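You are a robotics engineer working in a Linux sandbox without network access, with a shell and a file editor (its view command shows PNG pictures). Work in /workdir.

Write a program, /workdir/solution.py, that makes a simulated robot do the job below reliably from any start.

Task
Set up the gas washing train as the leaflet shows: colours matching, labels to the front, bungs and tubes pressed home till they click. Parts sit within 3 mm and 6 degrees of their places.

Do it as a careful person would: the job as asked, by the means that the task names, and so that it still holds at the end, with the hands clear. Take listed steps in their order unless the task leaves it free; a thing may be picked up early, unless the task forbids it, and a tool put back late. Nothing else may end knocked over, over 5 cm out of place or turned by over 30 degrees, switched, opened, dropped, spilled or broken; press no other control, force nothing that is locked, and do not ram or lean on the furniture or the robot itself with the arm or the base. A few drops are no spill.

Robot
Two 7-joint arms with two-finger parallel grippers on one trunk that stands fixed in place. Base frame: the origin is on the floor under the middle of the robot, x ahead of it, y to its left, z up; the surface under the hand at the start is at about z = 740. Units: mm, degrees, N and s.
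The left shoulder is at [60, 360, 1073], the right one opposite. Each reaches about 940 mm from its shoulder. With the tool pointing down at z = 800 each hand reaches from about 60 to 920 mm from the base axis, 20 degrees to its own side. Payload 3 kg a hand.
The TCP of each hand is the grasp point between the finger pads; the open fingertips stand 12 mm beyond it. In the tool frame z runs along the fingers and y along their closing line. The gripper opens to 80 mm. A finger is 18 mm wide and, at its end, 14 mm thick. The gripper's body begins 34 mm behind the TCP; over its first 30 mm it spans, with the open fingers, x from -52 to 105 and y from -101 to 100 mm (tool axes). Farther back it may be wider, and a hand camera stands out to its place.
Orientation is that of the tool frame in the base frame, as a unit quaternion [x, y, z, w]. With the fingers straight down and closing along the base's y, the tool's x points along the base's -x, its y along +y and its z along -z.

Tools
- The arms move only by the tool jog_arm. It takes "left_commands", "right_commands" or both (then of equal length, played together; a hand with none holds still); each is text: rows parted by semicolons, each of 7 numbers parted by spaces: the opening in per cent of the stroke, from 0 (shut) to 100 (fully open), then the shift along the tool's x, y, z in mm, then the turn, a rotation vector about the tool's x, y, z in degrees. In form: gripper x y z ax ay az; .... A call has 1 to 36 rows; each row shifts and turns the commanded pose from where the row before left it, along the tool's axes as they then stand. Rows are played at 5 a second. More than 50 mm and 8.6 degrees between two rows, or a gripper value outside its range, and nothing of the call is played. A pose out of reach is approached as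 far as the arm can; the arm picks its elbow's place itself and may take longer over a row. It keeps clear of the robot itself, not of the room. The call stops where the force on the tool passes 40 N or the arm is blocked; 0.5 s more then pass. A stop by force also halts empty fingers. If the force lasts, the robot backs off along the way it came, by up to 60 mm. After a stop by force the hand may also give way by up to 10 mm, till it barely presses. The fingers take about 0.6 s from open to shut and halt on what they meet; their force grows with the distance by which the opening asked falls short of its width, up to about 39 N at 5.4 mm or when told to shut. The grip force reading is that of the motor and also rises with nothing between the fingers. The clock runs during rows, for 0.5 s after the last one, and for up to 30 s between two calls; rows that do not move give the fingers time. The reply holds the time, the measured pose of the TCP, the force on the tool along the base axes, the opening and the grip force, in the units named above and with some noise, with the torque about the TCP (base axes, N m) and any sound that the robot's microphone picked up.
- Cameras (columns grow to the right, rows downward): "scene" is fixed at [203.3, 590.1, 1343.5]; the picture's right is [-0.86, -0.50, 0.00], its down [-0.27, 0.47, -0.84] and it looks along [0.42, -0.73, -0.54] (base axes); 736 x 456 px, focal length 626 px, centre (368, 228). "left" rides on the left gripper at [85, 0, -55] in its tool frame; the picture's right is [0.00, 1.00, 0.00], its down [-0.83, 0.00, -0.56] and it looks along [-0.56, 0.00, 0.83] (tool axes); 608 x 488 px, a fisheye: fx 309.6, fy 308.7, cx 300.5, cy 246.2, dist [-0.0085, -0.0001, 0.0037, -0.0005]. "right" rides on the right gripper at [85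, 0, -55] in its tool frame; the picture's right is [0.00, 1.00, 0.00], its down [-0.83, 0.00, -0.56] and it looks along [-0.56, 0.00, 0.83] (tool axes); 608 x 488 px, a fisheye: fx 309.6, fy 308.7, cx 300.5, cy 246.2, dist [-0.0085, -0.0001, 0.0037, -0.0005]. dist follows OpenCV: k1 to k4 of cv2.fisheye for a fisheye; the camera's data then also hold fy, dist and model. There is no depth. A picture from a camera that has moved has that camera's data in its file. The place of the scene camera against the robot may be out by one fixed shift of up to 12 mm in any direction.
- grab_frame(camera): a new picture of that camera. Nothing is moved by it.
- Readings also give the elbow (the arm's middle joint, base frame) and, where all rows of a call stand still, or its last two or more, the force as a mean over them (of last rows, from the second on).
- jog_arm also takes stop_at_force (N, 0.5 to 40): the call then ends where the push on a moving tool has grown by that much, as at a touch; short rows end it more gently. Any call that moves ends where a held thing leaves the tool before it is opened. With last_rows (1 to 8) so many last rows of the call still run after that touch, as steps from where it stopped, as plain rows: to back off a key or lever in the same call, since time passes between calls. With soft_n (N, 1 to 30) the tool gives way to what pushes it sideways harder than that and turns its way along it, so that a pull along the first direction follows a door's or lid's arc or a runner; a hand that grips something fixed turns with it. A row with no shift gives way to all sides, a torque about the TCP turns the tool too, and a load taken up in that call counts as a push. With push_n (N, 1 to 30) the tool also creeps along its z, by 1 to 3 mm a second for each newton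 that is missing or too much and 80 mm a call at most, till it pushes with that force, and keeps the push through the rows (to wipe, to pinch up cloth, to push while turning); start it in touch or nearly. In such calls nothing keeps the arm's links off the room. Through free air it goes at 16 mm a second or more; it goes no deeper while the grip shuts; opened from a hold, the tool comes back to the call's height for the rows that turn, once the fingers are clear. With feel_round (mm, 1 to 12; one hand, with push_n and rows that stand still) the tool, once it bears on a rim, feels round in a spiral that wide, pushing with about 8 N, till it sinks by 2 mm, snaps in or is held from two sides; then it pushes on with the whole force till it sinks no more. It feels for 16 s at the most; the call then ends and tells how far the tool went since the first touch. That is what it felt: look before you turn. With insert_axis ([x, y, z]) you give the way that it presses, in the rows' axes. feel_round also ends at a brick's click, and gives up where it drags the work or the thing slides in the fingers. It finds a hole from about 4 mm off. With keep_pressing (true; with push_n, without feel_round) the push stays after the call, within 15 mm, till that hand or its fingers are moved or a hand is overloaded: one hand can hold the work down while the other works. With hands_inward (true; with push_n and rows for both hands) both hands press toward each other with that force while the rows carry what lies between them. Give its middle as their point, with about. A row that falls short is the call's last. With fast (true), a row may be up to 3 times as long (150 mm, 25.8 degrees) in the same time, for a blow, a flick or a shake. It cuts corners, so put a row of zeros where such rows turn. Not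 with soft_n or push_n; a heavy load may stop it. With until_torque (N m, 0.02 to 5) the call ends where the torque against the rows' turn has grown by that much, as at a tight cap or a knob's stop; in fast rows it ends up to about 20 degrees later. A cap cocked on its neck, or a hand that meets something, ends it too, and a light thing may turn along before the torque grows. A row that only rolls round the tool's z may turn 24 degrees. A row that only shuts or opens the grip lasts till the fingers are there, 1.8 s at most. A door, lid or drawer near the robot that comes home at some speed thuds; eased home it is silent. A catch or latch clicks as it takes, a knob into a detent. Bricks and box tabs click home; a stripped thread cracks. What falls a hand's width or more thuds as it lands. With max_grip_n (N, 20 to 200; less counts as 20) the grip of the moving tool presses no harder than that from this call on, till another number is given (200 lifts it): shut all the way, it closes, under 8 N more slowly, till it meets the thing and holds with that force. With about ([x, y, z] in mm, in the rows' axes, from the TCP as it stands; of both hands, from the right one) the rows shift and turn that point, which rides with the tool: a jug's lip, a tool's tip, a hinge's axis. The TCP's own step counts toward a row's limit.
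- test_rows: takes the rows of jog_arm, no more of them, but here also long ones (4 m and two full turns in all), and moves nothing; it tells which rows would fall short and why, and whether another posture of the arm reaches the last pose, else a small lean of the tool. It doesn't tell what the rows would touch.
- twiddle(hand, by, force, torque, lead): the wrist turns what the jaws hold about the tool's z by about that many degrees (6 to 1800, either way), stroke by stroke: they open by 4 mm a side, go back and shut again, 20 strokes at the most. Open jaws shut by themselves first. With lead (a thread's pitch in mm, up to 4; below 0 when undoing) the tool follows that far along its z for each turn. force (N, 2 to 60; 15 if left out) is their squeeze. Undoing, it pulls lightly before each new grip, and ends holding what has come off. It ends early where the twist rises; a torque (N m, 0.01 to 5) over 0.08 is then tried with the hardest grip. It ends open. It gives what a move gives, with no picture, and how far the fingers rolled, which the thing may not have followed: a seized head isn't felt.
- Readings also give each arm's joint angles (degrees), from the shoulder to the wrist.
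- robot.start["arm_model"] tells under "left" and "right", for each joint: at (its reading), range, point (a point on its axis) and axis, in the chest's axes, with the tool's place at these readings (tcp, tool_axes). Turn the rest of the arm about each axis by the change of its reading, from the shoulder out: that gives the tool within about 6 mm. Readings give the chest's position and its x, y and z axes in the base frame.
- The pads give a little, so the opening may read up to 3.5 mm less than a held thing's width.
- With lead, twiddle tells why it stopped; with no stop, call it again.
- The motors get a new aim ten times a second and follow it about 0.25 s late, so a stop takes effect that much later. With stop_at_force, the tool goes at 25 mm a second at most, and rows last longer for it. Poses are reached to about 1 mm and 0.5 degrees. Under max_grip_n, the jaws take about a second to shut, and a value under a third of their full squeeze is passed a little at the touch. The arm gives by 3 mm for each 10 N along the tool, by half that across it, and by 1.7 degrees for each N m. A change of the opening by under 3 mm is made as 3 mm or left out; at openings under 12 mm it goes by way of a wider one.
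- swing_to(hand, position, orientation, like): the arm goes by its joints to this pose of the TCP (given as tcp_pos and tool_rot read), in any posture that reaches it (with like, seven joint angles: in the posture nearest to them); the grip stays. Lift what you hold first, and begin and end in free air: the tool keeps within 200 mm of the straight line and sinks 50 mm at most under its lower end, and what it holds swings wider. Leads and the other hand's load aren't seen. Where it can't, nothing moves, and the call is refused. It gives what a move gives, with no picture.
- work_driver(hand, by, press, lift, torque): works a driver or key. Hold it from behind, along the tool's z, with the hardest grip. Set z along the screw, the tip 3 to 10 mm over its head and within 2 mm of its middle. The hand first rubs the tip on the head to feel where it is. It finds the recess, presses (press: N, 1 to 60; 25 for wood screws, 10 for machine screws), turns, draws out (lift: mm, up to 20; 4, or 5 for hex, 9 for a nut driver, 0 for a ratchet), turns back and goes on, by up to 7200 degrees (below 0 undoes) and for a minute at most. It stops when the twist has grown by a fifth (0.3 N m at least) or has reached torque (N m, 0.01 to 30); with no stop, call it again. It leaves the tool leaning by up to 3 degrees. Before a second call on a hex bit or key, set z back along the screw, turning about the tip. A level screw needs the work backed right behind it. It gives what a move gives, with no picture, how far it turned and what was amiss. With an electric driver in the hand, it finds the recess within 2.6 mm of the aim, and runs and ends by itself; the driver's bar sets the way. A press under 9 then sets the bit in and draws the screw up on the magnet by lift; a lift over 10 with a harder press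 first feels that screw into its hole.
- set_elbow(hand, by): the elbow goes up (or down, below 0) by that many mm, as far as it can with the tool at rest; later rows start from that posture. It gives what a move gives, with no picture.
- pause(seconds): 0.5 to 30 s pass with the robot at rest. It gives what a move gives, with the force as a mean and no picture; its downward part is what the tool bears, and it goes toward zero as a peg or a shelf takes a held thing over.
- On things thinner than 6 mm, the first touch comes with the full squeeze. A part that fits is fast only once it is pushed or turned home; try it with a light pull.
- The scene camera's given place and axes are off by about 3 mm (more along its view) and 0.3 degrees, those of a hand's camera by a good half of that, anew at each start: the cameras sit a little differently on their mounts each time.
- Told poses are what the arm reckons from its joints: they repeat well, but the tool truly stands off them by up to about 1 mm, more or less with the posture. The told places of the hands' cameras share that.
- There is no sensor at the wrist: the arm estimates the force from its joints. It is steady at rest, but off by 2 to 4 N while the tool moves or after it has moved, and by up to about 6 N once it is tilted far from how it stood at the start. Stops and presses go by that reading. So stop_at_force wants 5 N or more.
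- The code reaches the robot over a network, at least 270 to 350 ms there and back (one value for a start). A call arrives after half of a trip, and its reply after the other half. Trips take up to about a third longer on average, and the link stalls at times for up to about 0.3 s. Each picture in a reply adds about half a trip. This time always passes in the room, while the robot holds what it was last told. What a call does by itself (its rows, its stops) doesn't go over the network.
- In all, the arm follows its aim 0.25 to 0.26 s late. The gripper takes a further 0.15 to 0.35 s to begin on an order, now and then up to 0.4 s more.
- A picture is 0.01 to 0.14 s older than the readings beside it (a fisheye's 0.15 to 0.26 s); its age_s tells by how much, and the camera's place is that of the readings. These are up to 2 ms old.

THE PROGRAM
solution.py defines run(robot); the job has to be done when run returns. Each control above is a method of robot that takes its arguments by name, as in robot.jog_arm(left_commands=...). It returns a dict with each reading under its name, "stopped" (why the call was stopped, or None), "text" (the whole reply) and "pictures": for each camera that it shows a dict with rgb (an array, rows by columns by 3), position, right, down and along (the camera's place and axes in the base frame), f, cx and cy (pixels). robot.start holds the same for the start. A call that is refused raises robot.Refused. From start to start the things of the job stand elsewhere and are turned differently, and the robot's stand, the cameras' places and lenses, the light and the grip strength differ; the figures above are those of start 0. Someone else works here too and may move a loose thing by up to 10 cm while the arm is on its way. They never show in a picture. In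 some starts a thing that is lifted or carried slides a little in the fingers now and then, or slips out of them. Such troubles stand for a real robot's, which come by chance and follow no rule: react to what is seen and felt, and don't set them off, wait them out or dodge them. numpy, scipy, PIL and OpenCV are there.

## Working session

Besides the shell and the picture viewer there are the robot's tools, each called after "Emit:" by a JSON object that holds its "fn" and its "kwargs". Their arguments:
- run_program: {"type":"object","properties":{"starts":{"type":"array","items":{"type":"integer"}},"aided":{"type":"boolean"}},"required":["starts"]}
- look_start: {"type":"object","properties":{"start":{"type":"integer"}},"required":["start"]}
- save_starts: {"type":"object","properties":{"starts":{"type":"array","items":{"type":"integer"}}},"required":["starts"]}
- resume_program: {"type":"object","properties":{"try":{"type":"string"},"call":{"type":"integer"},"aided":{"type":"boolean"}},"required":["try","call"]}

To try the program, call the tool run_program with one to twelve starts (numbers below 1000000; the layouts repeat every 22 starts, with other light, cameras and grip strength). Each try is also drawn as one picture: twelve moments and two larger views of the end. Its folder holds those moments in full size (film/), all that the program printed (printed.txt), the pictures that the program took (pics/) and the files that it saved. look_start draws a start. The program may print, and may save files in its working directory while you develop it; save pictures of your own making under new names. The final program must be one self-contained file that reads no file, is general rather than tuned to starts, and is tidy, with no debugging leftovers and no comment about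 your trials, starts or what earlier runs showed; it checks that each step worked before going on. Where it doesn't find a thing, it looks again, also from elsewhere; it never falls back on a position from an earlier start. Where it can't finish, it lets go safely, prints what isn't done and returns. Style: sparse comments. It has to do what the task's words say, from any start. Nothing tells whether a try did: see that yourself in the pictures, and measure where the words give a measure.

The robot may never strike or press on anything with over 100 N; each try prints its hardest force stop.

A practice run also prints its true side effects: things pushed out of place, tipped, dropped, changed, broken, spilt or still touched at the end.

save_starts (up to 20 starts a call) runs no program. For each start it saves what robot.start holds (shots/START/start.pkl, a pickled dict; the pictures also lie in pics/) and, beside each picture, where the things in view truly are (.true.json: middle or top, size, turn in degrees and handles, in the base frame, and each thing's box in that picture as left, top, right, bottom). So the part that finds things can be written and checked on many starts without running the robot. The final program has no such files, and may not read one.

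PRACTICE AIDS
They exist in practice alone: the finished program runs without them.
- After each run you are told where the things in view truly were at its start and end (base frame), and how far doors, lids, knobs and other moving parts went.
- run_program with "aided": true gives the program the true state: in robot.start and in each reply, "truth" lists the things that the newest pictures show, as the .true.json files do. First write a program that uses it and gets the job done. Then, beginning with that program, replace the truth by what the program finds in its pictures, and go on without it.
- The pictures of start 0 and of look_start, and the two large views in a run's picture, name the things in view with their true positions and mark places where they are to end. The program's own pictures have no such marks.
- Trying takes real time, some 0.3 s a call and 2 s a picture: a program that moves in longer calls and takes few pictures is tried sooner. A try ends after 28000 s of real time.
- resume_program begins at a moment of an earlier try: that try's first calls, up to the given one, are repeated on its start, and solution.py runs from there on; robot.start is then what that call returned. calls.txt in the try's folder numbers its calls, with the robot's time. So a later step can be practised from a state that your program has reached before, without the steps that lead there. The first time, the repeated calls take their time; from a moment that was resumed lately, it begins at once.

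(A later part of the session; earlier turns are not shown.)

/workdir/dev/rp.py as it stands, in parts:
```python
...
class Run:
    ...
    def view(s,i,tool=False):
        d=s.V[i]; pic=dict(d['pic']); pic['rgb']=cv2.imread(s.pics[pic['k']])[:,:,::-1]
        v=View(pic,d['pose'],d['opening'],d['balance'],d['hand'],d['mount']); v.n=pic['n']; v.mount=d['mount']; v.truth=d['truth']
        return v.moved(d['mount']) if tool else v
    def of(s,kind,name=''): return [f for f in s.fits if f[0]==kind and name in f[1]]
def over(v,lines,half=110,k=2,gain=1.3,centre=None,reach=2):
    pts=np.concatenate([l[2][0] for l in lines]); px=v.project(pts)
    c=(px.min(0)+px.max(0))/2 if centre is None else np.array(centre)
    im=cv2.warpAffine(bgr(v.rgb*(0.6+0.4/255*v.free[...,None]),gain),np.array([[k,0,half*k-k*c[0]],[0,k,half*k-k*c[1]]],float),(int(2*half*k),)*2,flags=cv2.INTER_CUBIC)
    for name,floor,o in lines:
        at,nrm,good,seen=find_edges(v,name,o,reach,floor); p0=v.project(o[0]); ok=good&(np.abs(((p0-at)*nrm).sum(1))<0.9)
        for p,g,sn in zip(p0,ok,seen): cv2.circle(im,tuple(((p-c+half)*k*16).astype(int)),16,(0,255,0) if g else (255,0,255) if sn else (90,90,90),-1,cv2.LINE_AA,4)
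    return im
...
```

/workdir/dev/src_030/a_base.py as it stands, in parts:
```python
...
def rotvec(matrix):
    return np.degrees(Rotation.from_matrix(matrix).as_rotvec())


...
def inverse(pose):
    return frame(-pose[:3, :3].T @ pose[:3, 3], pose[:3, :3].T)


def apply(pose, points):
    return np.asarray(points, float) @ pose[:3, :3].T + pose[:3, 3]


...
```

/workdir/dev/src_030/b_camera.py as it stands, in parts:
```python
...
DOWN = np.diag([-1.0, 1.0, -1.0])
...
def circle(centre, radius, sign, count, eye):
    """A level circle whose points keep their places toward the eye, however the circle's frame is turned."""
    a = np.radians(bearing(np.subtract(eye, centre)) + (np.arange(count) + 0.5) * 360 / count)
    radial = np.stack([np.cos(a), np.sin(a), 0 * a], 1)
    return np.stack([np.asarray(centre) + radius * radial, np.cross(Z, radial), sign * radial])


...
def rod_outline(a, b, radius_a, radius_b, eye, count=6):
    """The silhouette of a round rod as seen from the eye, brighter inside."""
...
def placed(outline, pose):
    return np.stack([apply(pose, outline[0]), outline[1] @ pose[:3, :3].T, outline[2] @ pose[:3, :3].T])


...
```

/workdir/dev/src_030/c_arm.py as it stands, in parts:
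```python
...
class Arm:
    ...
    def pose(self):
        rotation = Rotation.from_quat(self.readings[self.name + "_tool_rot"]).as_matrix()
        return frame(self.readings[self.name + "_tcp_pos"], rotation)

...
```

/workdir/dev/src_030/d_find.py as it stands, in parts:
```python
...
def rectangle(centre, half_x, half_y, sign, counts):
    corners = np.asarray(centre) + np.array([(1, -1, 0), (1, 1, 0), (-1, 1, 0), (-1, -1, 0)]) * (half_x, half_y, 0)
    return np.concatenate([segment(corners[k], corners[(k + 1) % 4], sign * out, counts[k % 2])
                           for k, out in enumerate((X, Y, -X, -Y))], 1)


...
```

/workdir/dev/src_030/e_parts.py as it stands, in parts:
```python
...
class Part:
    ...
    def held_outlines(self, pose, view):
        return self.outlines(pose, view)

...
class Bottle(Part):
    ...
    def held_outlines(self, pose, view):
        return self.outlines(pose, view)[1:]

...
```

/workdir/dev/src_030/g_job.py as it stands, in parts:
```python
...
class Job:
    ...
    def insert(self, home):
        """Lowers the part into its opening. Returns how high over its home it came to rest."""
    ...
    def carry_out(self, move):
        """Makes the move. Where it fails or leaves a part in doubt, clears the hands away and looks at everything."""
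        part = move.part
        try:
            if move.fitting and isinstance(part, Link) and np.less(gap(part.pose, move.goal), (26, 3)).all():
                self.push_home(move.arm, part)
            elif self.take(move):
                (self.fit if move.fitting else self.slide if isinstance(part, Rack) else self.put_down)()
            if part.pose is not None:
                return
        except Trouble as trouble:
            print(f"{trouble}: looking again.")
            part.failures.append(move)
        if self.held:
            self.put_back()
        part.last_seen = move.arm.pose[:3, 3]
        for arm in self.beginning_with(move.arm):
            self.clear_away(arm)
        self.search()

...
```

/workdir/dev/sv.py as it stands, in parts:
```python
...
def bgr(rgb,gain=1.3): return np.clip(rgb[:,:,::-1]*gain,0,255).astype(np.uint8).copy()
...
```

```bash
cd /workdir; export OMP_NUM_THREADS=1 OPENBLAS_NUM_THREADS=1; cat > /tmp/v1.py <<'E'
import sys; sys.path.insert(0,'/workdir/dev')
from rp import *
r=Run('031_start93')
ids=[i for i,d in enumerate(r.V) if 795<d['pic']['n']<=845]
print([(i,r.V[i]['pic']['n']) for i in ids])
ims=[cv2.resize(bgr(r.view(i).rgb,1.2),None,fx=0.8,fy=0.8) for i in ids[:6]]
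cv2.imwrite('/tmp/a.png',np.vstack([np.hstack(ims[:3]),np.hstack(ims[3:6])]))
E
python3 /tmp/v1.py
```

```text
[(259, 797), (260, 799), (261, 803), (262, 809), (263, 812), (264, 814), (265, 819), (266, 822), (267, 824), (268, 829), (269, 832), (270, 834), (271, 840), (272, 843), (273, 845)]
```

View /tmp/a.png

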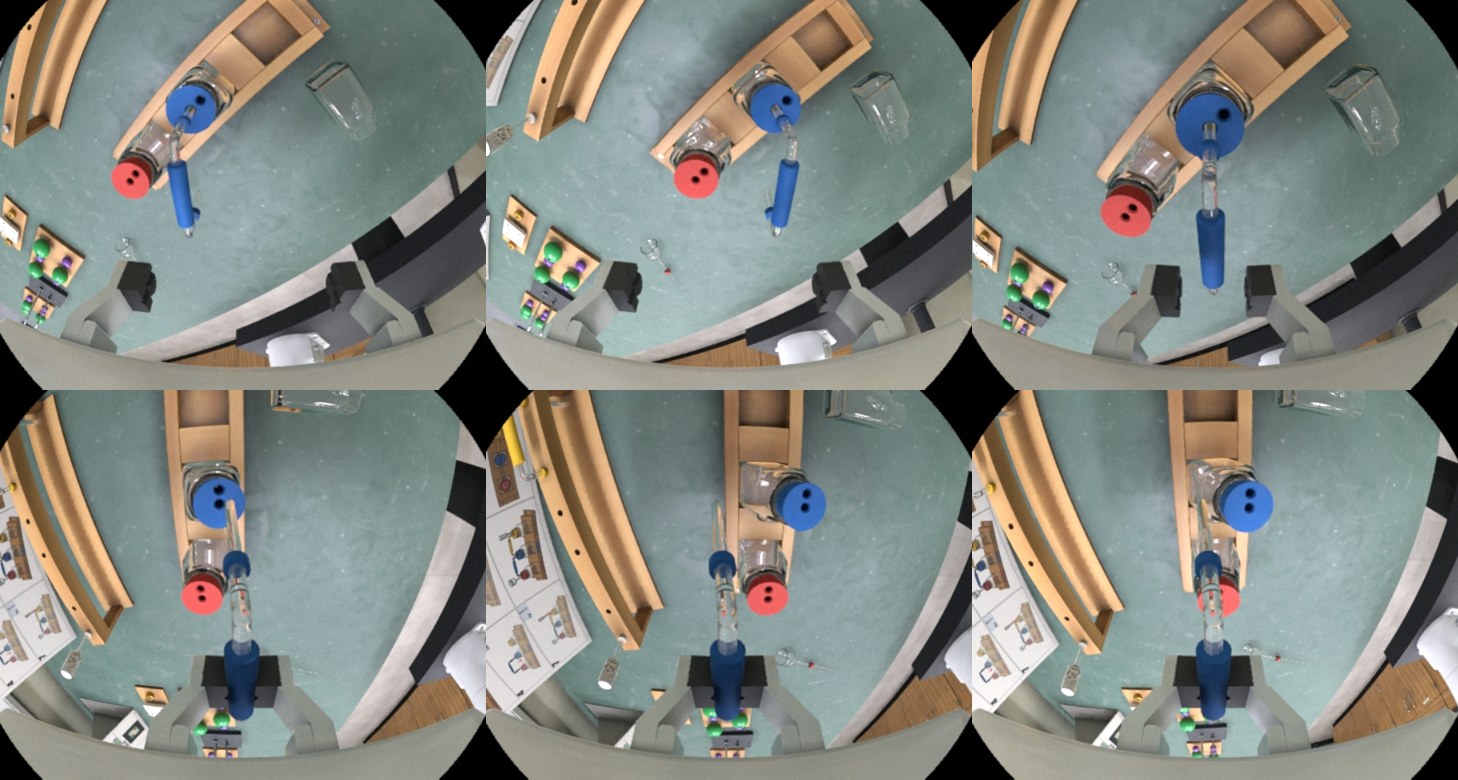

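```bash
cd /workdir; export OMP_NUM_THREADS=1 OPENBLAS_NUM_THREADS=1; cat > /tmp/v1.py <<'E'
import sys; sys.path.insert(0,'/workdir/dev')
from rp import *
np.set_printoptions(precision=1,suppress=True,linewidth=150)
r=Run('031_start93'); p=r.parts['blue link tube']
ims=[]
for f in r.of('held','blue link'):
    if f[2][-1] in (263,264,266,267) :
        v=r.view(f[2][-1],True); pose=inverse(f[4][0])
        print(f[2],f[4][1],rotvec(DOWN.T@pose[:3,:3]),apply(pose,p.tip), (r.V[f[2][-1]]['pose']@inverse(v.mount)@pose)[:3].round(2)[:,2:].T)
        lines=p.held_outlines(pose,v)
        tipl=[('light',0.02,placed(rod_outline(np.array(p.tip),p.tip+70*Z,3,3,apply(inverse(pose),v.eye),10),pose))]
        ims.append(over(v,lines+tipl,half=160,k=1.5))
cv2.imwrite('/tmp/a.png',np.vstack([np.hstack(ims[:3]),np.hstack(ims[3:6])]))
E
python3 /tmp/v1.py
```

```text
[262, 263] 0.5714285714285714 [  -3.7   -5.7 -179.4] [ 44.3  -7.3 106.6] [[ -0.1   0.    1. ]
 [723.2  48.2 971.1]]
[264] 0.4117647058823529 [  -5.6   -6.2 -179.5] [ 46.5  -7.7 105.2] [[ -0.    0.    1. ]
 [698.   43.3 964.6]]
[264] 0.3783783783783784 [  -5.9   -6.5 -179.6] [ 46.9  -7.9 104.8] [[ -0.    0.    1. ]
 [698.   43.1 964.8]]
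[265, 266] 0.59375 [  -8.2   -8.3 -179.6] [ 50.4  -9.9 102.2] [[ -0.    0.    1. ]
 [647.6  49.1 971. ]]
[267] 0.4411764705882353 [  -8.2   -7.9 -179.5] [ 50.3  -9.5 102.2] [[  0.   -0.    1. ]
 [697.6  42.  964.1]]
[267] 0.3972602739726027 [  -9.    -7.7 -179.4] [ 51.2  -9.3 101.7] [[  0.    0.    1. ]
 [697.6  42.  964.2]]
```

View /tmp/a.png

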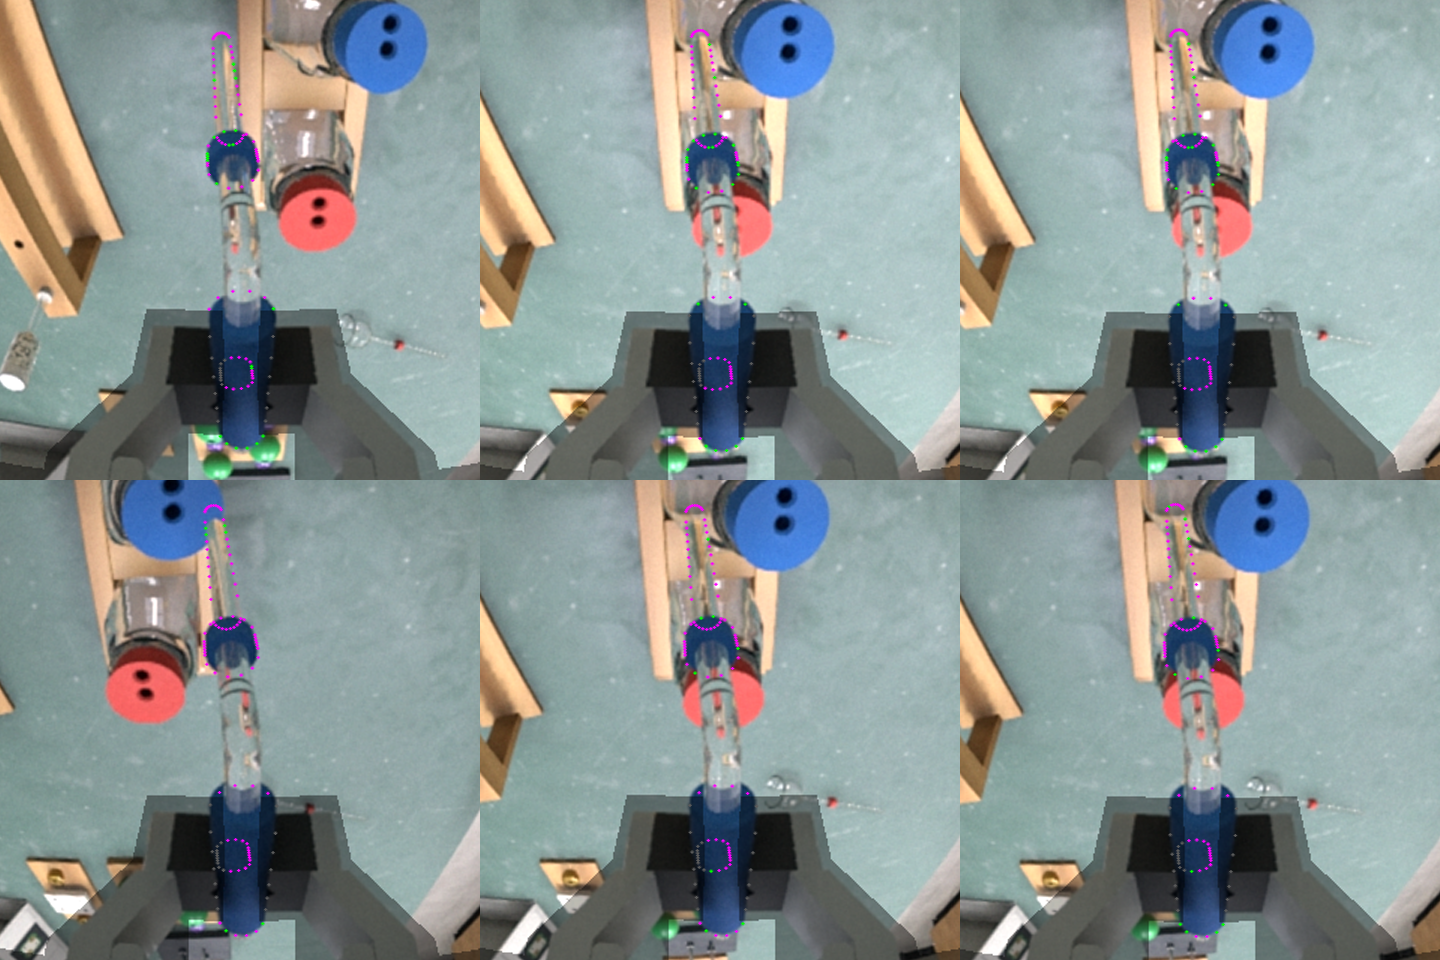

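```bash
cd /workdir; for d in runs/0{1,2,3}*; do if [ -f $d/log.txt ] && ! grep -q 'DROP' $d/log.txt; then x=$(grep -h 'TROUBLE.*\(slipped\|slid\)\|left the tool' $d/log.txt | grep TROUBLE | sed 's/.*TROUBLE the //' | tr '\n' ';'); [ -n "$x" ] && echo "$(basename $d): $x"; fi; done; ls -d runs/0{1,2,3}* | sed 's/_start.*//' | uniq -c | tr '\n' ' '; for d in runs/02[89]* runs/030*; do echo "$(basename $d): $(cat $d/printed.txt | sed 's/: looking again.//' | tr '\n' ';' | cut -c1-200)"; done
```

```text
020_start48: thistle funnel slipped out;
022_start51: yellow bottle slipped out;thistle funnel slipped out;
023_start58: yellow bottle slipped out;
024_start60: blue bung slipped out;
024_start62: yellow bottle slipped out;
024_start65: drying tube slid in the fingers;
028_start110: blue bung slid in the fingers;
028_start112: red bottle slid in the fingers;red bung slipped out;thistle funnel slipped out;
028_start116: thistle funnel slipped out;blue bottle slid in the fingers;
028_start117: red bung slipped out;
029_start126: thistle funnel slipped out;
030_start143: yellow bung slipped out;
     11 runs/010      11 runs/011       1 runs/012       1 runs/013       2 runs/014       1 runs/015       1 runs/016       1 runs/017       1 runs/018       1 runs/019       2 runs/020       1 runs/021       8 runs/022       6 runs/023       8 runs/024      12 runs/025       4 runs/026      12 runs/027      11 runs/028       1 runs/029       8 runs/030       8 runs/031 028_start110: the blue bung slid in the fingers;
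028_start111: 
028_start112: the red bottle slid in the fingers;the red bung slipped out;the thistle funnel slipped out;
028_start113: 
028_start114: the red bottle isn't where it was;
028_start115: 
028_start116: the thistle funnel slipped out;the blue bottle slid in the fingers;
028_start117: the red bung slipped out;the red bung isn't where it was;the drying tube isn't where it was;The drying tube isn't in place.;
028_start118: the blue bung isn't where it was;
028_start119: 
028_start120: 
029_start126: the red bung isn't where it was;the thistle funnel slipped out;
030_start143: the yellow bottle isn't where it was;the yellow bung slipped out;
030_start144: 
030_start145: 
030_start146: 
030_start147: 
030_start149: 
030_start150: 
030_start151: 
```

```bash
cd /workdir; grep '^#' runs/031_start91/log.txt | grep -i 'bottle\|TROUBLE' | cut -c1-180 | sed -n 1,48p; cat runs/031_start91/printed.txt | uniq -c
```

```text
#0 DROPS {'blue bottle': 30, 'blue link tube': 0}
#36 === MOVE red bottle right fit 0.00 tool [801.6 -154.9 797.0 y-155.1 l180.0] to [634.7 150.3 803.0 y-179.9 l180.0] cpu143
#40 refit red bottle 2 [802.0 -155.0 740.0 y-65.6 l0.0] 0.71 0.94 T[802, -155, 782] y-66 l0
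#44 refit red bottle 3 [801.8 -154.9 740.0 y-65.6 l0.0] 0.68 0.74 T[802, -155, 782] y-66 l0
#53 held red bottle 2 [0.2, -0.0, 0.0, -0.2, 0.0, -0.1] tip [0.3, 0.2, 0.0] 1.00
#53 home red bottle [635.0 149.9 746.0 y-89.9 l0.0] vs tray [0.3, -0.4]
#55 held red bottle 1 [-0.1, -0.0, 0.1, 0.0, 0.1, 0.0] tip [-0.0, -0.0, 0.1] 1.00
#60 === MOVE blue bottle left fit 3.24 tool [709.0 351.9 797.0 y-165.0 l180.0] to [634.9 60.3 803.0 y-179.9 l180.0] cpu148
#65 refit blue bottle 2 [709.4 351.6 740.0 y-75.0 l0.0] 0.74 0.91 T[709, 351, 782] y-75 l0
#69 refit blue bottle 3 [709.5 351.7 740.0 y-75.0 l0.0] 0.71 0.66 T[709, 351, 782] y-75 l0
#74 DROP blue bottle [700.7 189.0 860.3 y-173.9 l179.9]
#78 !!! TROUBLE the blue bottle slipped out
#115 likeliest blue bottle [23, 36] [796.2 121.8 765.0 y157.1 l90.0] 1.02 usual None T[758, 140, 769] y-114 l85
#115 === MOVE blue bottle left aside 17.48 tool [722.5 152.9 765.0 y157.1 l173.0] to [390.0 -100.7 765.0 y120.0 l173.0] cpu179
#119 locate blue bottle 2 [796.2 121.8 765.0 y157.1 l90.0] [796.0 123.3 765.0 y156.6 l90.0] T[758, 140, 769] y-114 l85
#119 === MOVE blue bottle left aside 17.04 tool [722.6 155.2 765.0 y156.6 l180.0] to [499.3 -130.0 765.0 y30.0 l180.0] cpu188
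#123 locate blue bottle 3 [796.0 123.3 765.0 y156.6 l90.0] [796.3 124.0 765.0 y157.0 l90.0] T[758, 140, 769] y-114 l85
#125 !!! TROUBLE the fingers missed the blue bottle
#162 likeliest blue bottle [40, 53] [796.7 123.1 765.0 y159.1 l90.0] 1.02 usual None T[758, 139, 769] y-113 l85
#162 === MOVE blue bottle left aside 20.24 tool [722.0 151.6 765.0 y151.6 l180.0] to [499.3 -130.0 765.0 y22.5 l180.0] cpu218
#166 locate blue bottle 2 [796.7 123.1 765.0 y159.1 l90.0] [796.7 120.8 765.0 y156.1 l90.0] T[758, 139, 769] y-113 l85
#166 === MOVE blue bottle left aside 20.92 tool [723.6 153.2 765.0 y162.7 l169.4] to [470.0 -100.7 765.0 y66.5 l169.4] cpu227
#170 locate blue bottle 3 [796.7 120.8 765.0 y156.1 l90.0] [797.3 118.8 765.0 y154.2 l90.0] T[758, 139, 769] y-113 l85
#172 !!! TROUBLE the fingers missed the blue bottle
#209 likeliest blue bottle [57, 70] [797.2 123.9 765.0 y160.1 l90.0] 1.02 usual None T[758, 140, 769] y-113 l85
#209 === MOVE blue bottle left aside 21.34 tool [722.0 151.2 765.0 y160.1 l163.0] to [430.0 -250.0 765.0 y-90.0 l163.0] cpu256
#213 locate blue bottle 2 [797.2 123.9 765.0 y160.1 l90.0] [797.1 120.4 765.0 y155.4 l90.0] T[758, 140, 769] y-113 l85
#213 === MOVE blue bottle left aside 20.53 tool [724.4 153.8 765.0 y155.4 l180.0] to [499.3 -130.0 765.0 y30.0 l180.0] cpu264
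#217 locate blue bottle 3 [797.1 120.4 765.0 y155.4 l90.0] [797.1 123.1 772.5 y157.8 l94.6] T[758, 140, 769] y-113 l85
#219 !!! TROUBLE the fingers missed the blue bottle
#256 likeliest blue bottle [74, 87] [797.1 122.8 765.0 y159.7 l90.0] 1.02 usual None T[758, 139, 769] y-111 l85
#256 === MOVE blue bottle left aside 24.06 tool [722.0 150.5 765.0 y152.2 l180.0] to [499.3 -130.0 765.0 y22.5 l180.0] cpu297
#260 locate blue bottle 2 [797.1 122.8 765.0 y159.7 l90.0] [798.6 124.0 765.0 y161.1 l90.0] T[758, 139, 769] y-111 l85
#260 === MOVE blue bottle left aside 24.96 tool [722.9 149.9 765.0 y168.6 l166.0] to [390.0 -100.7 765.0 y127.5 l166.0] cpu308
#264 locate blue bottle 3 [798.6 124.0 765.0 y161.1 l90.0] [797.5 120.1 765.0 y157.1 l90.0] T[758, 139, 769] y-111 l85
#266 !!! TROUBLE the fingers missed the blue bottle
#302 likeliest blue bottle [91, 104] [797.6 123.2 765.0 y161.0 l90.0] 1.03 usual None T[758, 138, 769] y-111 l85
#302 === MOVE blue bottle left aside 26.96 tool [721.9 149.3 765.0 y168.5 l166.0] to [390.0 -100.7 765.0 y127.5 l166.0] cpu343
#302 !!! TROUBLE no clear way
#336 likeliest blue bottle [105, 118] [307.3 314.3 764.3 y26.5 l52.3] 0.06 usual None T[758, 138, 769] y-111 l85
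#369 likeliest blue bottle [105, 132] None 0.00 usual None T[758, 138, 769] y-111 l85
#369 === MOVE yellow bottle right fit 0.00 tool [509.8 95.9 797.0 y-136.3 l180.0] to [635.0 -29.7 803.0 y-179.9 l180.0] cpu439
#373 refit yellow bottle 2 [509.7 95.9 740.0 y-45.3 l0.0] 0.65 0.96 T[510, 96, 782] y-46 l0
#377 refit yellow bottle 3 [509.9 95.8 740.0 y-45.6 l0.0] 0.67 0.74 T[510, 96, 782] y-46 l0
#385 held yellow bottle 2 [0.2, -0.1, -0.0, -0.2, 0.2, 0.2] tip [0.4, 0.1, -0.0] 1.00
#385 home yellow bottle [634.2 -29.6 746.0 y-89.9 l0.0] vs tray [-0.8, 0.1]
#387 held yellow bottle 1 [-0.0, -0.0, 0.0, 0.0, 0.0, 0.1] tip [0.0, -0.1, 0.0] 1.00
#564 likeliest blue bottle [164, 177] [303.7 280.6 785.7 y96.5 l101.8] 0.01 usual None T[758, 138, 769] y-111 l85
      1 the blue bottle slipped out: looking again.
      4 the fingers missed the blue bottle: looking again.
      1 no clear way: looking again.
      1 The blue bottle isn't in place.
      1 The blue bung isn't in place.
      1 The blue link tube isn't in place.
      1 The yellow link tube isn't in place.
```

```bash
cd /workdir; export OMP_NUM_THREADS=1 OPENBLAS_NUM_THREADS=1; ./lg 031_start91 120 127 170;  ./lg 031_start91 170 173 170; cat > /tmp/v1.py <<'E'
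import sys; sys.path.insert(0,'/workdir/dev')
from rp import *
np.set_printoptions(precision=1,suppress=True,linewidth=150)
r=Run('031_start91'); p=r.parts['blue bottle']
ims=[]
for f in r.of('fallen','blue bottle')[1:2]:
    for i in f[2]:
        v=r.view(i); pose=f[4]
        lines=[('light',0.02,placed(circle((0,0,z),rr,1,24,apply(inverse(pose),v.eye)),pose)) for z,rr in ((84,21.4),(76,21.4),(66,21.4))]
        lines+=[('light',0.02,placed(rectangle((0,0,z),25,25,1,(8,8)),pose)) for z in (0,60)]
        ims.append(over(v,lines,half=110,k=2.2))
        print(v.truth.get('wash bottle'))
cv2.imwrite('/tmp/a.png',np.hstack(ims[:3]))
E
python3 /tmp/v1.py
```

```text
120 jog l  p[774.9,85.2,864.0] w58.9 F[-0.2,1.2,2.3]  
121 jog l  p[721.9,154.4,840.3] w58.9 F[1.2,-0.9,1.8]  
122 jog l stop=12 p[722.7,154.5,789.7] w58.9 F[0.5,1.0,0.9]  
#123 locate blue bottle 3 [796.0 123.3 765.0 y156.6 l90.0] [796.3 124.0 765.0 y157.0 l90.0] T[758,140,769] y-114 l85
124 jog l stop=9 p[722.4,154.6,764.0] w58.9 F[-2.0,2.3,2.8]  
125 jog l  p[722.4,154.7,763.9] w49.9 F[-2.1,2.4,2.7]  
#125 !!! TROUBLE the fingers missed the blue bottle
126 jog l  p[722.4,154.7,764.0] w60.1 F[-2.0,2.4,2.8]  
127 jog l stop=14 p[723.0,155.3,838.3] w60.1 F[-0.5,1.1,-0.2]  
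#170 locate blue bottle 3 [796.7 120.8 765.0 y156.1 l90.0] [797.3 118.8 765.0 y154.2 l90.0] T[758,139,769] y-113 l85
171 jog l stop=9 p[725.3,154.5,764.8] w58.9 F[-0.3,0.0,1.2]  
172 jog l  p[725.3,154.0,765.0] w53.4 F[-0.5,-0.3,1.1]  
#172 !!! TROUBLE the fingers missed the blue bottle
173 jog l  p[725.3,154.0,765.0] w63.6 F[-0.6,-0.1,1.0]  
{'name': 'wash bottle', 'centre': [758.0, 140.0, 769.0], 'size': [50.0, 50.0, 84.0], 'yaw': -114.0, 'tilt': 85, 'foot_top_z': [739.0, 798.0]}
{'name': 'wash bottle', 'centre': [758.0, 140.0, 769.0], 'size': [50.0, 50.0, 84.0], 'yaw': -114.0, 'tilt': 85, 'foot_top_z': [739.0, 798.0]}
{'name': 'wash bottle', 'centre': [758.0, 140.0, 769.0], 'size': [50.0, 50.0, 84.0], 'yaw': -114.0, 'tilt': 85, 'foot_top_z': [739.0, 798.0]}
```

View /tmp/a.png

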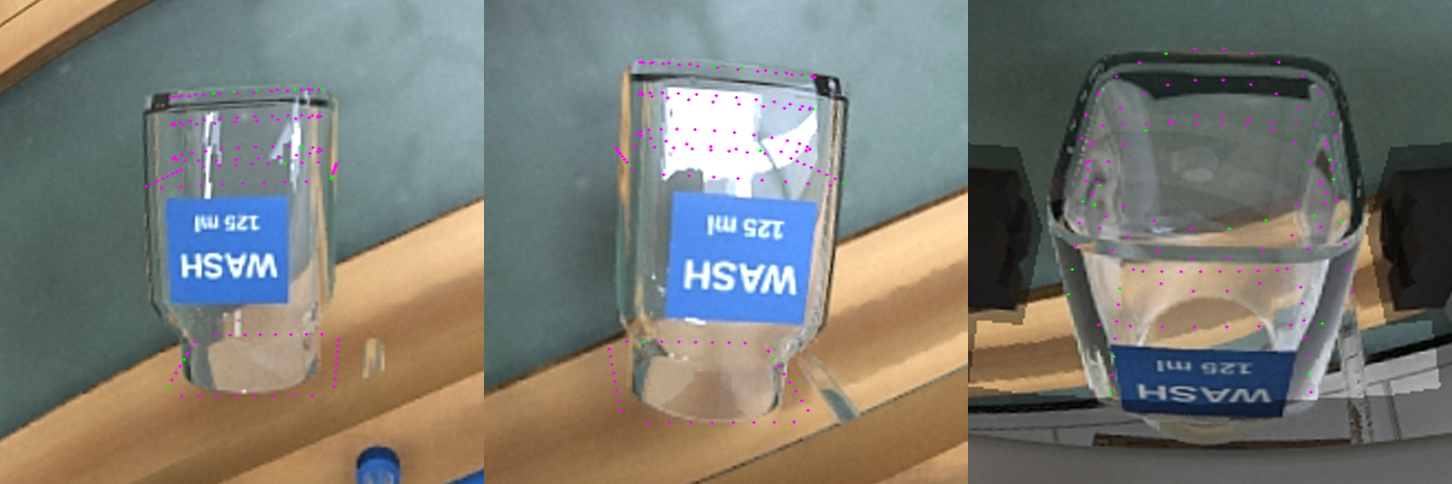

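```bash
cd /workdir; grep '^#' runs/031_start93/log.txt | grep -i 'yellow bottle\|TROUBLE' | cut -c1-180 | sed -n 1,22p; sed -n 1,150p src/d_find.py
```

```text
#0 DROPS {'yellow bottle': 70, 'blue link tube': 0}
#132 === MOVE yellow bottle right fit 3.24 tool [593.3 -69.5 797.0 y-102.0 l180.0] to [684.5 -79.8 803.0 y179.9 l180.0] cpu91
#138 refit yellow bottle 2 [594.7 -68.8 740.0 y-14.0 l0.0] 0.61 0.93 T[594, -69, 782] y-14 l0
#142 refit yellow bottle 3 [594.9 -68.8 740.0 y-14.6 l0.0] 0.61 0.71 T[594, -69, 782] y-14 l0
#146 DROP yellow bottle [630.7 -65.5 900.0 y-134.6 l179.7]
#150 !!! TROUBLE the yellow bottle slipped out
#188 likeliest yellow bottle [35, 48] [612.8 -95.0 765.0 y-179.1 l90.0] 0.41 usual [672.0 478.0 740.0 y60.0 l0.0] T[573, -96, 765] y-91 l90
#188 === MOVE yellow bottle left aside 7.13 tool [672.0 478.0 820.0 y130.0 l180.0] to [506.0 150.0 820.0 y-170.0 l180.0] cpu138
#192 refit yellow bottle 2 [674.3 480.1 740.0 y60.0 l0.0] 0.13 0.13 T[573, -96, 765] y-91 l90
#192 !!! TROUBLE the yellow bottle isn't where it was
#227 likeliest yellow bottle [51, 64] [690.2 498.1 765.0 y-90.7 l90.0] 0.14 usual [672.0 478.0 740.0 y60.0 l0.0] T[573, -96, 765] y-91 l90
#227 === MOVE yellow bottle left aside 7.13 tool [672.0 478.0 820.0 y100.0 l180.0] to [506.0 150.0 820.0 y-170.0 l180.0] cpu179
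#231 refit yellow bottle 2 [673.9 472.9 740.0 y60.0 l0.0] 0.07 0.03 T[573, -96, 765] y-91 l90
#231 !!! TROUBLE the yellow bottle isn't where it was
#268 likeliest yellow bottle [67, 80] [740.6 492.3 765.0 y-89.8 l90.0] 0.17 usual [672.0 478.0 740.0 y60.0 l0.0] T[573, -96, 765] y-91 l90
#268 === MOVE yellow bottle left aside 4.24 tool [672.0 478.0 820.0 y160.0 l180.0] to [506.0 150.0 820.0 y-170.0 l180.0] cpu226
#272 refit yellow bottle 2 [666.4 476.8 740.0 y60.0 l0.0] 0.10 0.10 T[573, -96, 765] y-91 l90
#272 !!! TROUBLE the yellow bottle isn't where it was
#309 likeliest yellow bottle [83, 96] [692.1 498.1 765.0 y-92.5 l90.0] 0.14 usual [681.3 474.1 740.0 y56.0 l0.0] T[573, -96, 765] y-91 l90
#309 === MOVE yellow bottle left aside 4.24 tool [681.3 474.1 820.0 y-174.0 l180.0] to [506.0 150.0 820.0 y-170.0 l180.0] cpu273
#313 refit yellow bottle 2 [682.8 474.8 740.0 y56.0 l0.0] 0.12 0.17 T[573, -96, 765] y-91 l90
#313 !!! TROUBLE the yellow bottle isn't where it was


# ---------------------------------------------------------------- finding things

def mosaic(views, name, points):
    """A channel at points of the room, as a mean over the views in which near ones count most."""
    total, weight = 0.0, 0.0
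    for view in views:
        value, seen = view.warp(name, points)
        share = seen * (300 / np.maximum(np.linalg.norm(points - view.eye, axis=-1), 200)) ** 3
        total, weight = total + share * value, weight + share
    return (total / (weight + 0.03)).astype(np.float32)


def match(image, grid, pattern, size, yaws=(0.0,), count=1, apart=30.0):
    """The best places (score, x, y, yaw) for a pattern, which gives masks of what is on and off it."""
    step = grid[1, 0, 0] - grid[0, 0, 0]
    span = step * np.arange(-int(size / step), int(size / step) + 1)
    best, best_yaw = np.full(image.shape, -9.0), np.zeros(image.shape)
    for yaw in yaws:
        on, off = pattern(floor_grid(span, span, 0) @ turn(Z, yaw))
        score = cv2.filter2D(image, -1, (on / on.sum() - off / off.sum()).astype(np.float32))
        best_yaw[score > best] = yaw
        best = np.maximum(best, score)
    peaks = []
    for _ in range(count):
        at = np.unravel_index(best.argmax(), best.shape)
        peaks.append((best[at], grid[at][0], grid[at][1], best_yaw[at]))
        best[np.linalg.norm(grid - grid[at], axis=-1) < apart] = -9
    return peaks


def patch(half_x, half_y, corner=0.0, band=10.0):
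    def pattern(points):
        distance = plate(points, half_x, half_y, corner)
        return distance < 0, (distance > 1) & (distance < band)
    return pattern


def nearest_views(views, point, count):
    """The views that show a point from nearest."""
    showing = [v for v in views if v.shows(v.project([point]))[0]]
    return sorted(showing, key=lambda v: np.linalg.norm(v.eye - point))[:count]


def fit_level(views, outlines, pose, spread=(10, 10, 5), reaches=(8, 4, 2)):
    """Fits outlines(pose, view) by shifting the pose level and turning it about the vertical."""
    def moved(x):
        return frame(pose[:3, 3] + (x[0], x[1], 0), turn(Z, x[2]) @ pose[:3, :3])

    x, share = fit_outline(views, lambda x, view: outlines(moved(x), view), np.zeros(3), np.array(spread), reaches)
    return moved(x), share


def rectangle(centre, half_x, half_y, sign, counts):
    corners = np.asarray(centre) + np.array([(1, -1, 0), (1, 1, 0), (-1, 1, 0), (-1, -1, 0)]) * (half_x, half_y, 0)
    return np.concatenate([segment(corners[k], corners[(k + 1) % 4], sign * out, counts[k % 2])
                           for k, out in enumerate((X, Y, -X, -Y))], 1)


def tray_outlines(pose, view):
    pockets = np.concatenate([rectangle((x, 0, 23), 25.75, 25.75, 1, (7, 7)) for x in (-90, 0, 90)], 1)
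    return [("light", 0.02, placed(pockets, pose))]


def rack_outlines(pose, view):
    return [("warmth", 0.03, placed(rectangle((0, 0, 86), 168, 12, -1, (4, 30)), pose))]


class Bench:
    """What is no part of the train: tray, rack, leaflet, side wall and whatever else stands about."""

    def __init__(self, views, tray=None):
        self.grid = grid = floor_grid(np.arange(300, 1130, 3.0), np.arange(-720, 720, 3.0), TABLE)
        self.covered = covered = self.hidden(views, grid)
        wood = covered * ramp(mosaic(views, "wood", grid), 0.2, 0.6)
        across = np.arange(-130, -50, 1.5)

        def best(image, pattern, size, outlines=None):
            _, x, y, yaw = match(image, grid, pattern, size, across)[0]
            pose = upright(x, y, TABLE, yaw)
            if outlines:
                pose, _ = fit_level(nearest_views(views, pose[:3, 3], 5), outlines, pose, (3, 3, 2), (4, 2))
            return pose

        def easel(points):
            on, off = patch(210, 96, band=15)(points)
            return on & (points[..., 1] < -30), off & (points[..., 1] < -30)

        self.tray = best(wood, patch(152, 40), 175, tray_outlines) if tray is None else tray
        self.rack = best(wood * ~self.under(self.tray, 154, 41), patch(170, 30), 190, rack_outlines)
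        covered[self.under(self.tray, 162, 50) | self.under(self.rack, 180, 40)] = 0
        self.leaflet = best(covered, easel, 255)
        covered[self.under(self.leaflet, 222, 200)] *= grid[self.under(self.leaflet, 222, 200)][:, 0] < self.leaflet[0, 3] - 150
        self.wall = grid[0, np.argmax(covered[35:165].mean(0) < 0.5), 1]
        self.front = grid[np.argmax(covered[:, 140:340].mean(1) < 0.5), 0, 0]
        covered[(grid[..., 1] < self.wall + 15) | (grid[..., 0] < self.front + 40)] = 0
        self.clutter = []

    @staticmethod
    def hidden(views, points, grounds=("bench",)):
        """1 where no view looks past a point at one of these grounds."""
        seen = [np.prod(view.warp(ground, points), 0) for view in views for ground in grounds]
        return 1 - np.max(seen, 0).astype(np.float32)

    def under(self, pose, half_x, half_y):
        return plate(apply(inverse(pose), self.grid), half_x, half_y) < 0

    def bears(self, foot):
        """Whether a bottle could stand with its foot here: on the bench, on the tray or in a pocket."""
        x, y, z = apply(inverse(self.tray), foot)
        outside = plate(np.array([x, y]), 135, 40)
        return outside > 15 if z < 3 else outside < 3 and (z > 15 or np.hypot(wrap(x, 90), y) < 4)

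    def note_clutter(self, views, parts):
        """Takes what covers the bench and is no part of the job for an obstacle."""
        covered = self.covered > 0.5
        for part in parts:
            for shape in part.solids_at(part.pose) if part.pose is not None else ():
                covered &= np.min([distance(shape, self.grid + z * Z) for z in (5, 25)], 0) > 13
        covered &= (self.grid[..., 0] < 1000) & (self.grid[..., 1] < 560)
        labels, count = ndimage.label(ndimage.binary_opening(ndimage.binary_closing(covered), np.ones((4, 4))))
        for k in range(1, count + 1):
            cells = self.grid[labels == k]
            (x, y), (length, width), yaw = cv2.minAreaRect(cells[:, :2].astype(np.float32))
            half = (length / 2 + 3, width / 2 + 3, self.height(views, cells))
            self.clutter.append(solid((x, y, TABLE), half, 0, turn(Z, yaw)))

    def height(self, views, cells):
        """The height over these cells at which the views stop agreeing on what they see there."""
        heights = np.arange(0, 160, 10.0)
        points = cells + heights[:, None, None] * Z
        colours, seen = map(np.array, zip(*(view.warp("rgb", points) for view in nearest_views(views, cells.mean(0), 5))))
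        colours = np.ma.array(np.log(colours + 12), mask=np.repeat(~seen[..., None], 3, -1))
        agreed = np.abs(colours - colours.mean(0)).max((0, 3)).filled(0) < 0.25
        count = (agreed & (self.hidden(views, points, ("bench", "wood")) > 0.5)).sum(1)
        return heights[np.argmax(np.r_[(count < 0.3 * np.maximum.accumulate(count))[:-1], True])] + 5

    def solids(self):
        tray = [solid((0, 0, 11.5), (135, 40, 11.5)), solid((0, 0, 4), (153, 40, 4))]
        leaflet = [solid(apply(frame((0, -100, 0), turn(X, -30)), (0, 40, 155)), (211, 40, 155), 0, turn(X, -30))]
        groups = ((self.tray, tray), (self.leaflet, leaflet),
                  (np.eye(4), [solid((600, self.wall - 200, 1000), (900, 200, 900))] + self.clutter))
        return [(pose @ own, half, corner) for pose, shapes in groups for own, half, corner in shapes]
```

```bash
cd /workdir; ./lg 031_start86 996 1004 190; grep -n 'STOP\|stopped' runs/031_start88/log.txt | grep -v 'changed by as much' | cut -c1-260; cat src/c_arm.py | sed -n 85,223p
```

```text
996 jog r  p[640.9,-43.2,905.2] w16.8 F[-0.8,-0.1,5.4]  
#996 press True 905.10 ['snap']
997 jog r  p[640.6,-42.0,906.2] w27.6 F[0.7,0.4,-0.1]  
998 jog r  p[656.1,-51.4,972.7] w27.6 F[-0.8,-0.8,-2.0]  
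#998 === MOVE tubing rack left aside 0.98 tool [825.8 152.0 822.0 y90.4 l180.0] to [785.9 147.8 822.0 y90.1 l180.0] cpu544
999 jog r  p[439.7,-349.6,1099.6] w27.6 F[-0.2,0.1,-3.7]  
1000 jog l  p[788.5,85.5,898.4] w79.7 F[-0.4,0.5,0.9]  
1002 jog l  p[819.1,85.2,898.6] w79.7 F[0.6,0.7,-1.0]  
1003 jog l  p[820.0,86.7,898.6] w79.7 F[0.4,0.6,-0.5]  
#1003 !!! TROUBLE the arm fell short
1004 jog l  p[819.9,86.6,898.5] w79.7 F[0.3,0.6,-0.5]  
306:260 t572.8 jog l  p[636.4, 50.2, 843.5] w37.1 F[-2.2, -0.5, 1.6] q[17, 39, 12, 97, -4, 52, 29] stopped in row 2 (left hand): the force on the tool passed its limit at 40 N (the readings are from after the  
683:570 t1234.0 jog l stop=14 p[638.9, 174.1, 819.8] w0.0 F[-0.4, -1.3, 0.2] q[0, 46, 10, 90, 26, 73, 39] stopped in row 13 (left hand): the held thing left the tool; the commanded pose is now the measured one 
        return q, np.where(error < 0.004, cost, np.inf)

    def follow(self, q, path):
        """The joint angles along a path if the elbow is kept up; None if the arm can't follow it."""
        rows = [np.array(q, float)]
        for pose in path[1::2] + path[-1:]:
            q, cost = self.solve([pose], rows[-1:], 8)
            if not np.isfinite(cost[0]):
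                return None
            rows.append(q[0])
        return np.array(rows)

    def drift(self, q, path):
        """The joint angles along a path as the arm picks them itself, and how far they swing the elbow sideways."""
        rows = [np.array([q], float)]
        for pose in path:
            rows.append(self.step(pose[None], rows[-1], np.zeros((1, 7)))[0])
        points = self.forward(np.vstack(rows))[1] - self.shoulder
        return np.vstack(rows), np.abs((points[:, 3] * unit(np.cross(Z, points[:, 4]))).sum(1))


class Arm:
    def __init__(self, robot, name, readings):
        self.robot, self.name, self.readings = robot, name, readings
        self.side = 1 if name == "left" else -1
        start = robot.start
        self.kinematics = Kinematics(start["arm_model"][name],
                                     frame(start["chest position"], np.array(start["chest axes"]).T))
        self.aim = self.pose
        self.opening = 80.0 if self.width > 78 else self.width
        self.mount, self.balance, self.offsets = MOUNT, np.ones(3), []
        self.heard, self.popped = "", False

    @property
    def pose(self):
        rotation = Rotation.from_quat(self.readings[self.name + "_tool_rot"]).as_matrix()
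        return frame(self.readings[self.name + "_tcp_pos"], rotation)

    @property
    def width(self):
        return self.readings[self.name + "_width"]

    @property
    def joints(self):
        return np.array(self.readings[self.name + "_joint angles"])

    @property
    def force(self):
        return np.array(self.readings[self.name + "_contact_force"])

    def note(self, reply):
        self.readings.update(reply)
        self.heard += " " + str(reply.get("heard") or "")
        self.popped |= "pop" in self.heard
        return reply.get("stopped")

    def play(self, path, **options):
        """Moves through the poses, one a row. Returns why the move was stopped, or None."""
        for first in range(0, len(path), 36):
            rows, poses = [], [self.aim] + path[first:first + 36]
            for a, b in zip(poses, poses[1:]):
                step = inverse(a) @ b
                values = [self.opening / 0.8, *step[:3, 3], *rotvec(step[:3, :3])]
                rows.append(" ".join(f"{v:.3f}" for v in values))
            try:
                stopped = self.note(self.robot.jog_arm(**{self.name + "_commands": ";".join(rows)}, **options))
            except self.robot.Refused as refusal:
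                return str(refusal)
            self.track(poses, stopped or "push_n" in options)
            if stopped:
                return stopped
        return None

    def track(self, poses, cut_short):
        """Keeps the estimate of the commanded pose, from which the next rows start, in step with the arm."""
        now, aim = self.pose, poses[-1]
        distance, angle = gap(now, aim)
        if cut_short or distance > 3 or angle > 1.5:
            nearest = min(poses, key=lambda pose: sum(gap(pose, now)))
            self.aim = frame(now[:3, 3], (nearest if gap(nearest, now)[1] < 1 else now)[:3, :3])
        elif gap(poses[0], aim)[0] > 1:
            error = inverse(aim) @ now
            self.aim = nudged(aim, np.r_[0.4 * error[:3, 3], 0.15 * rotvec(error[:3, :3])])
        else:
            self.aim = aim

    def sweep(self, path, room):
        """Plays a path through free air, raising the elbow again where it drifts aside or runs out of room."""
        while path:
            q, sway = self.kinematics.drift(self.joints, path)
            astray = (sway > 70) | ((sway > 12) & (room(q) < 0))
            count = min(max(np.argmax(np.r_[astray[1:], True]), 3), len(path))
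            stopped = self.play(path[:count])
            if stopped:
                return stopped
            path = path[count:]
            if path or astray[count] or sway[count] > 45:
                self.raise_elbow()
        return None

    def raise_elbow(self):
        q, cost = self.kinematics.solve([self.aim], [self.joints])
        if np.isfinite(cost[0]):
            with contextlib.suppress(self.robot.Refused):
                self.note(self.robot.swing_to(hand=self.name, position=self.aim[:3, 3].tolist(), like=q[0].tolist(),
                                              orientation=Rotation.from_matrix(self.aim[:3, :3]).as_quat().tolist()))

    def move(self, pose, step=35.0, **options):
        return self.play(between(self.aim, pose, step), **options)

    def settle(self, pose, point):
        """Takes out most of what is left of the error at a point of the tool's frame."""
        miss = apply(pose, point) - apply(self.pose, point)
        if np.linalg.norm(miss) > 0.6:
            self.play([shifted(self.aim, 0.7 * miss)])

    def rest(self, rows=3, **options):
        return self.play([self.aim] * rows, **options)

    def grip(self, opening, **options):
        was_holding = self.opening == 0
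        self.opening = float(np.clip(opening, 0, 80))
        self.rest(3, **options)
        if was_holding and gap(self.aim, self.pose)[0] > 1:
            self.aim = frame(self.pose[:3, 3], self.aim[:3, :3])

    def picture(self):
        picture = self.robot.grab_frame(camera=self.name)["pictures"][self.name]
        u, _, vt = np.linalg.svd(np.array([picture["right"], picture["down"], picture["along"]], float).T)
        tool = frame(picture["position"], u @ vt) @ inverse(MOUNT)
        self.offsets.append(np.r_[(self.pose - tool)[:3, 3], rotvec(self.pose[:3, :3] @ tool[:3, :3].T)])
        return dict(picture, tool=tool)

    def view(self, picture=None):
        """A view whose pose agrees with the arm's readings, which stand off the pictures' data by a steady bit."""
        picture = picture or self.picture()
        offset, tool = np.median(self.offsets, 0), picture["tool"]
        tool = frame(tool[:3, 3] + offset[:3], Rotation.from_rotvec(np.radians(offset[3:])).as_matrix() @ tool[:3, :3])
        return View(picture, tool @ self.mount, self.width, self.balance, self.name, self.mount)
```

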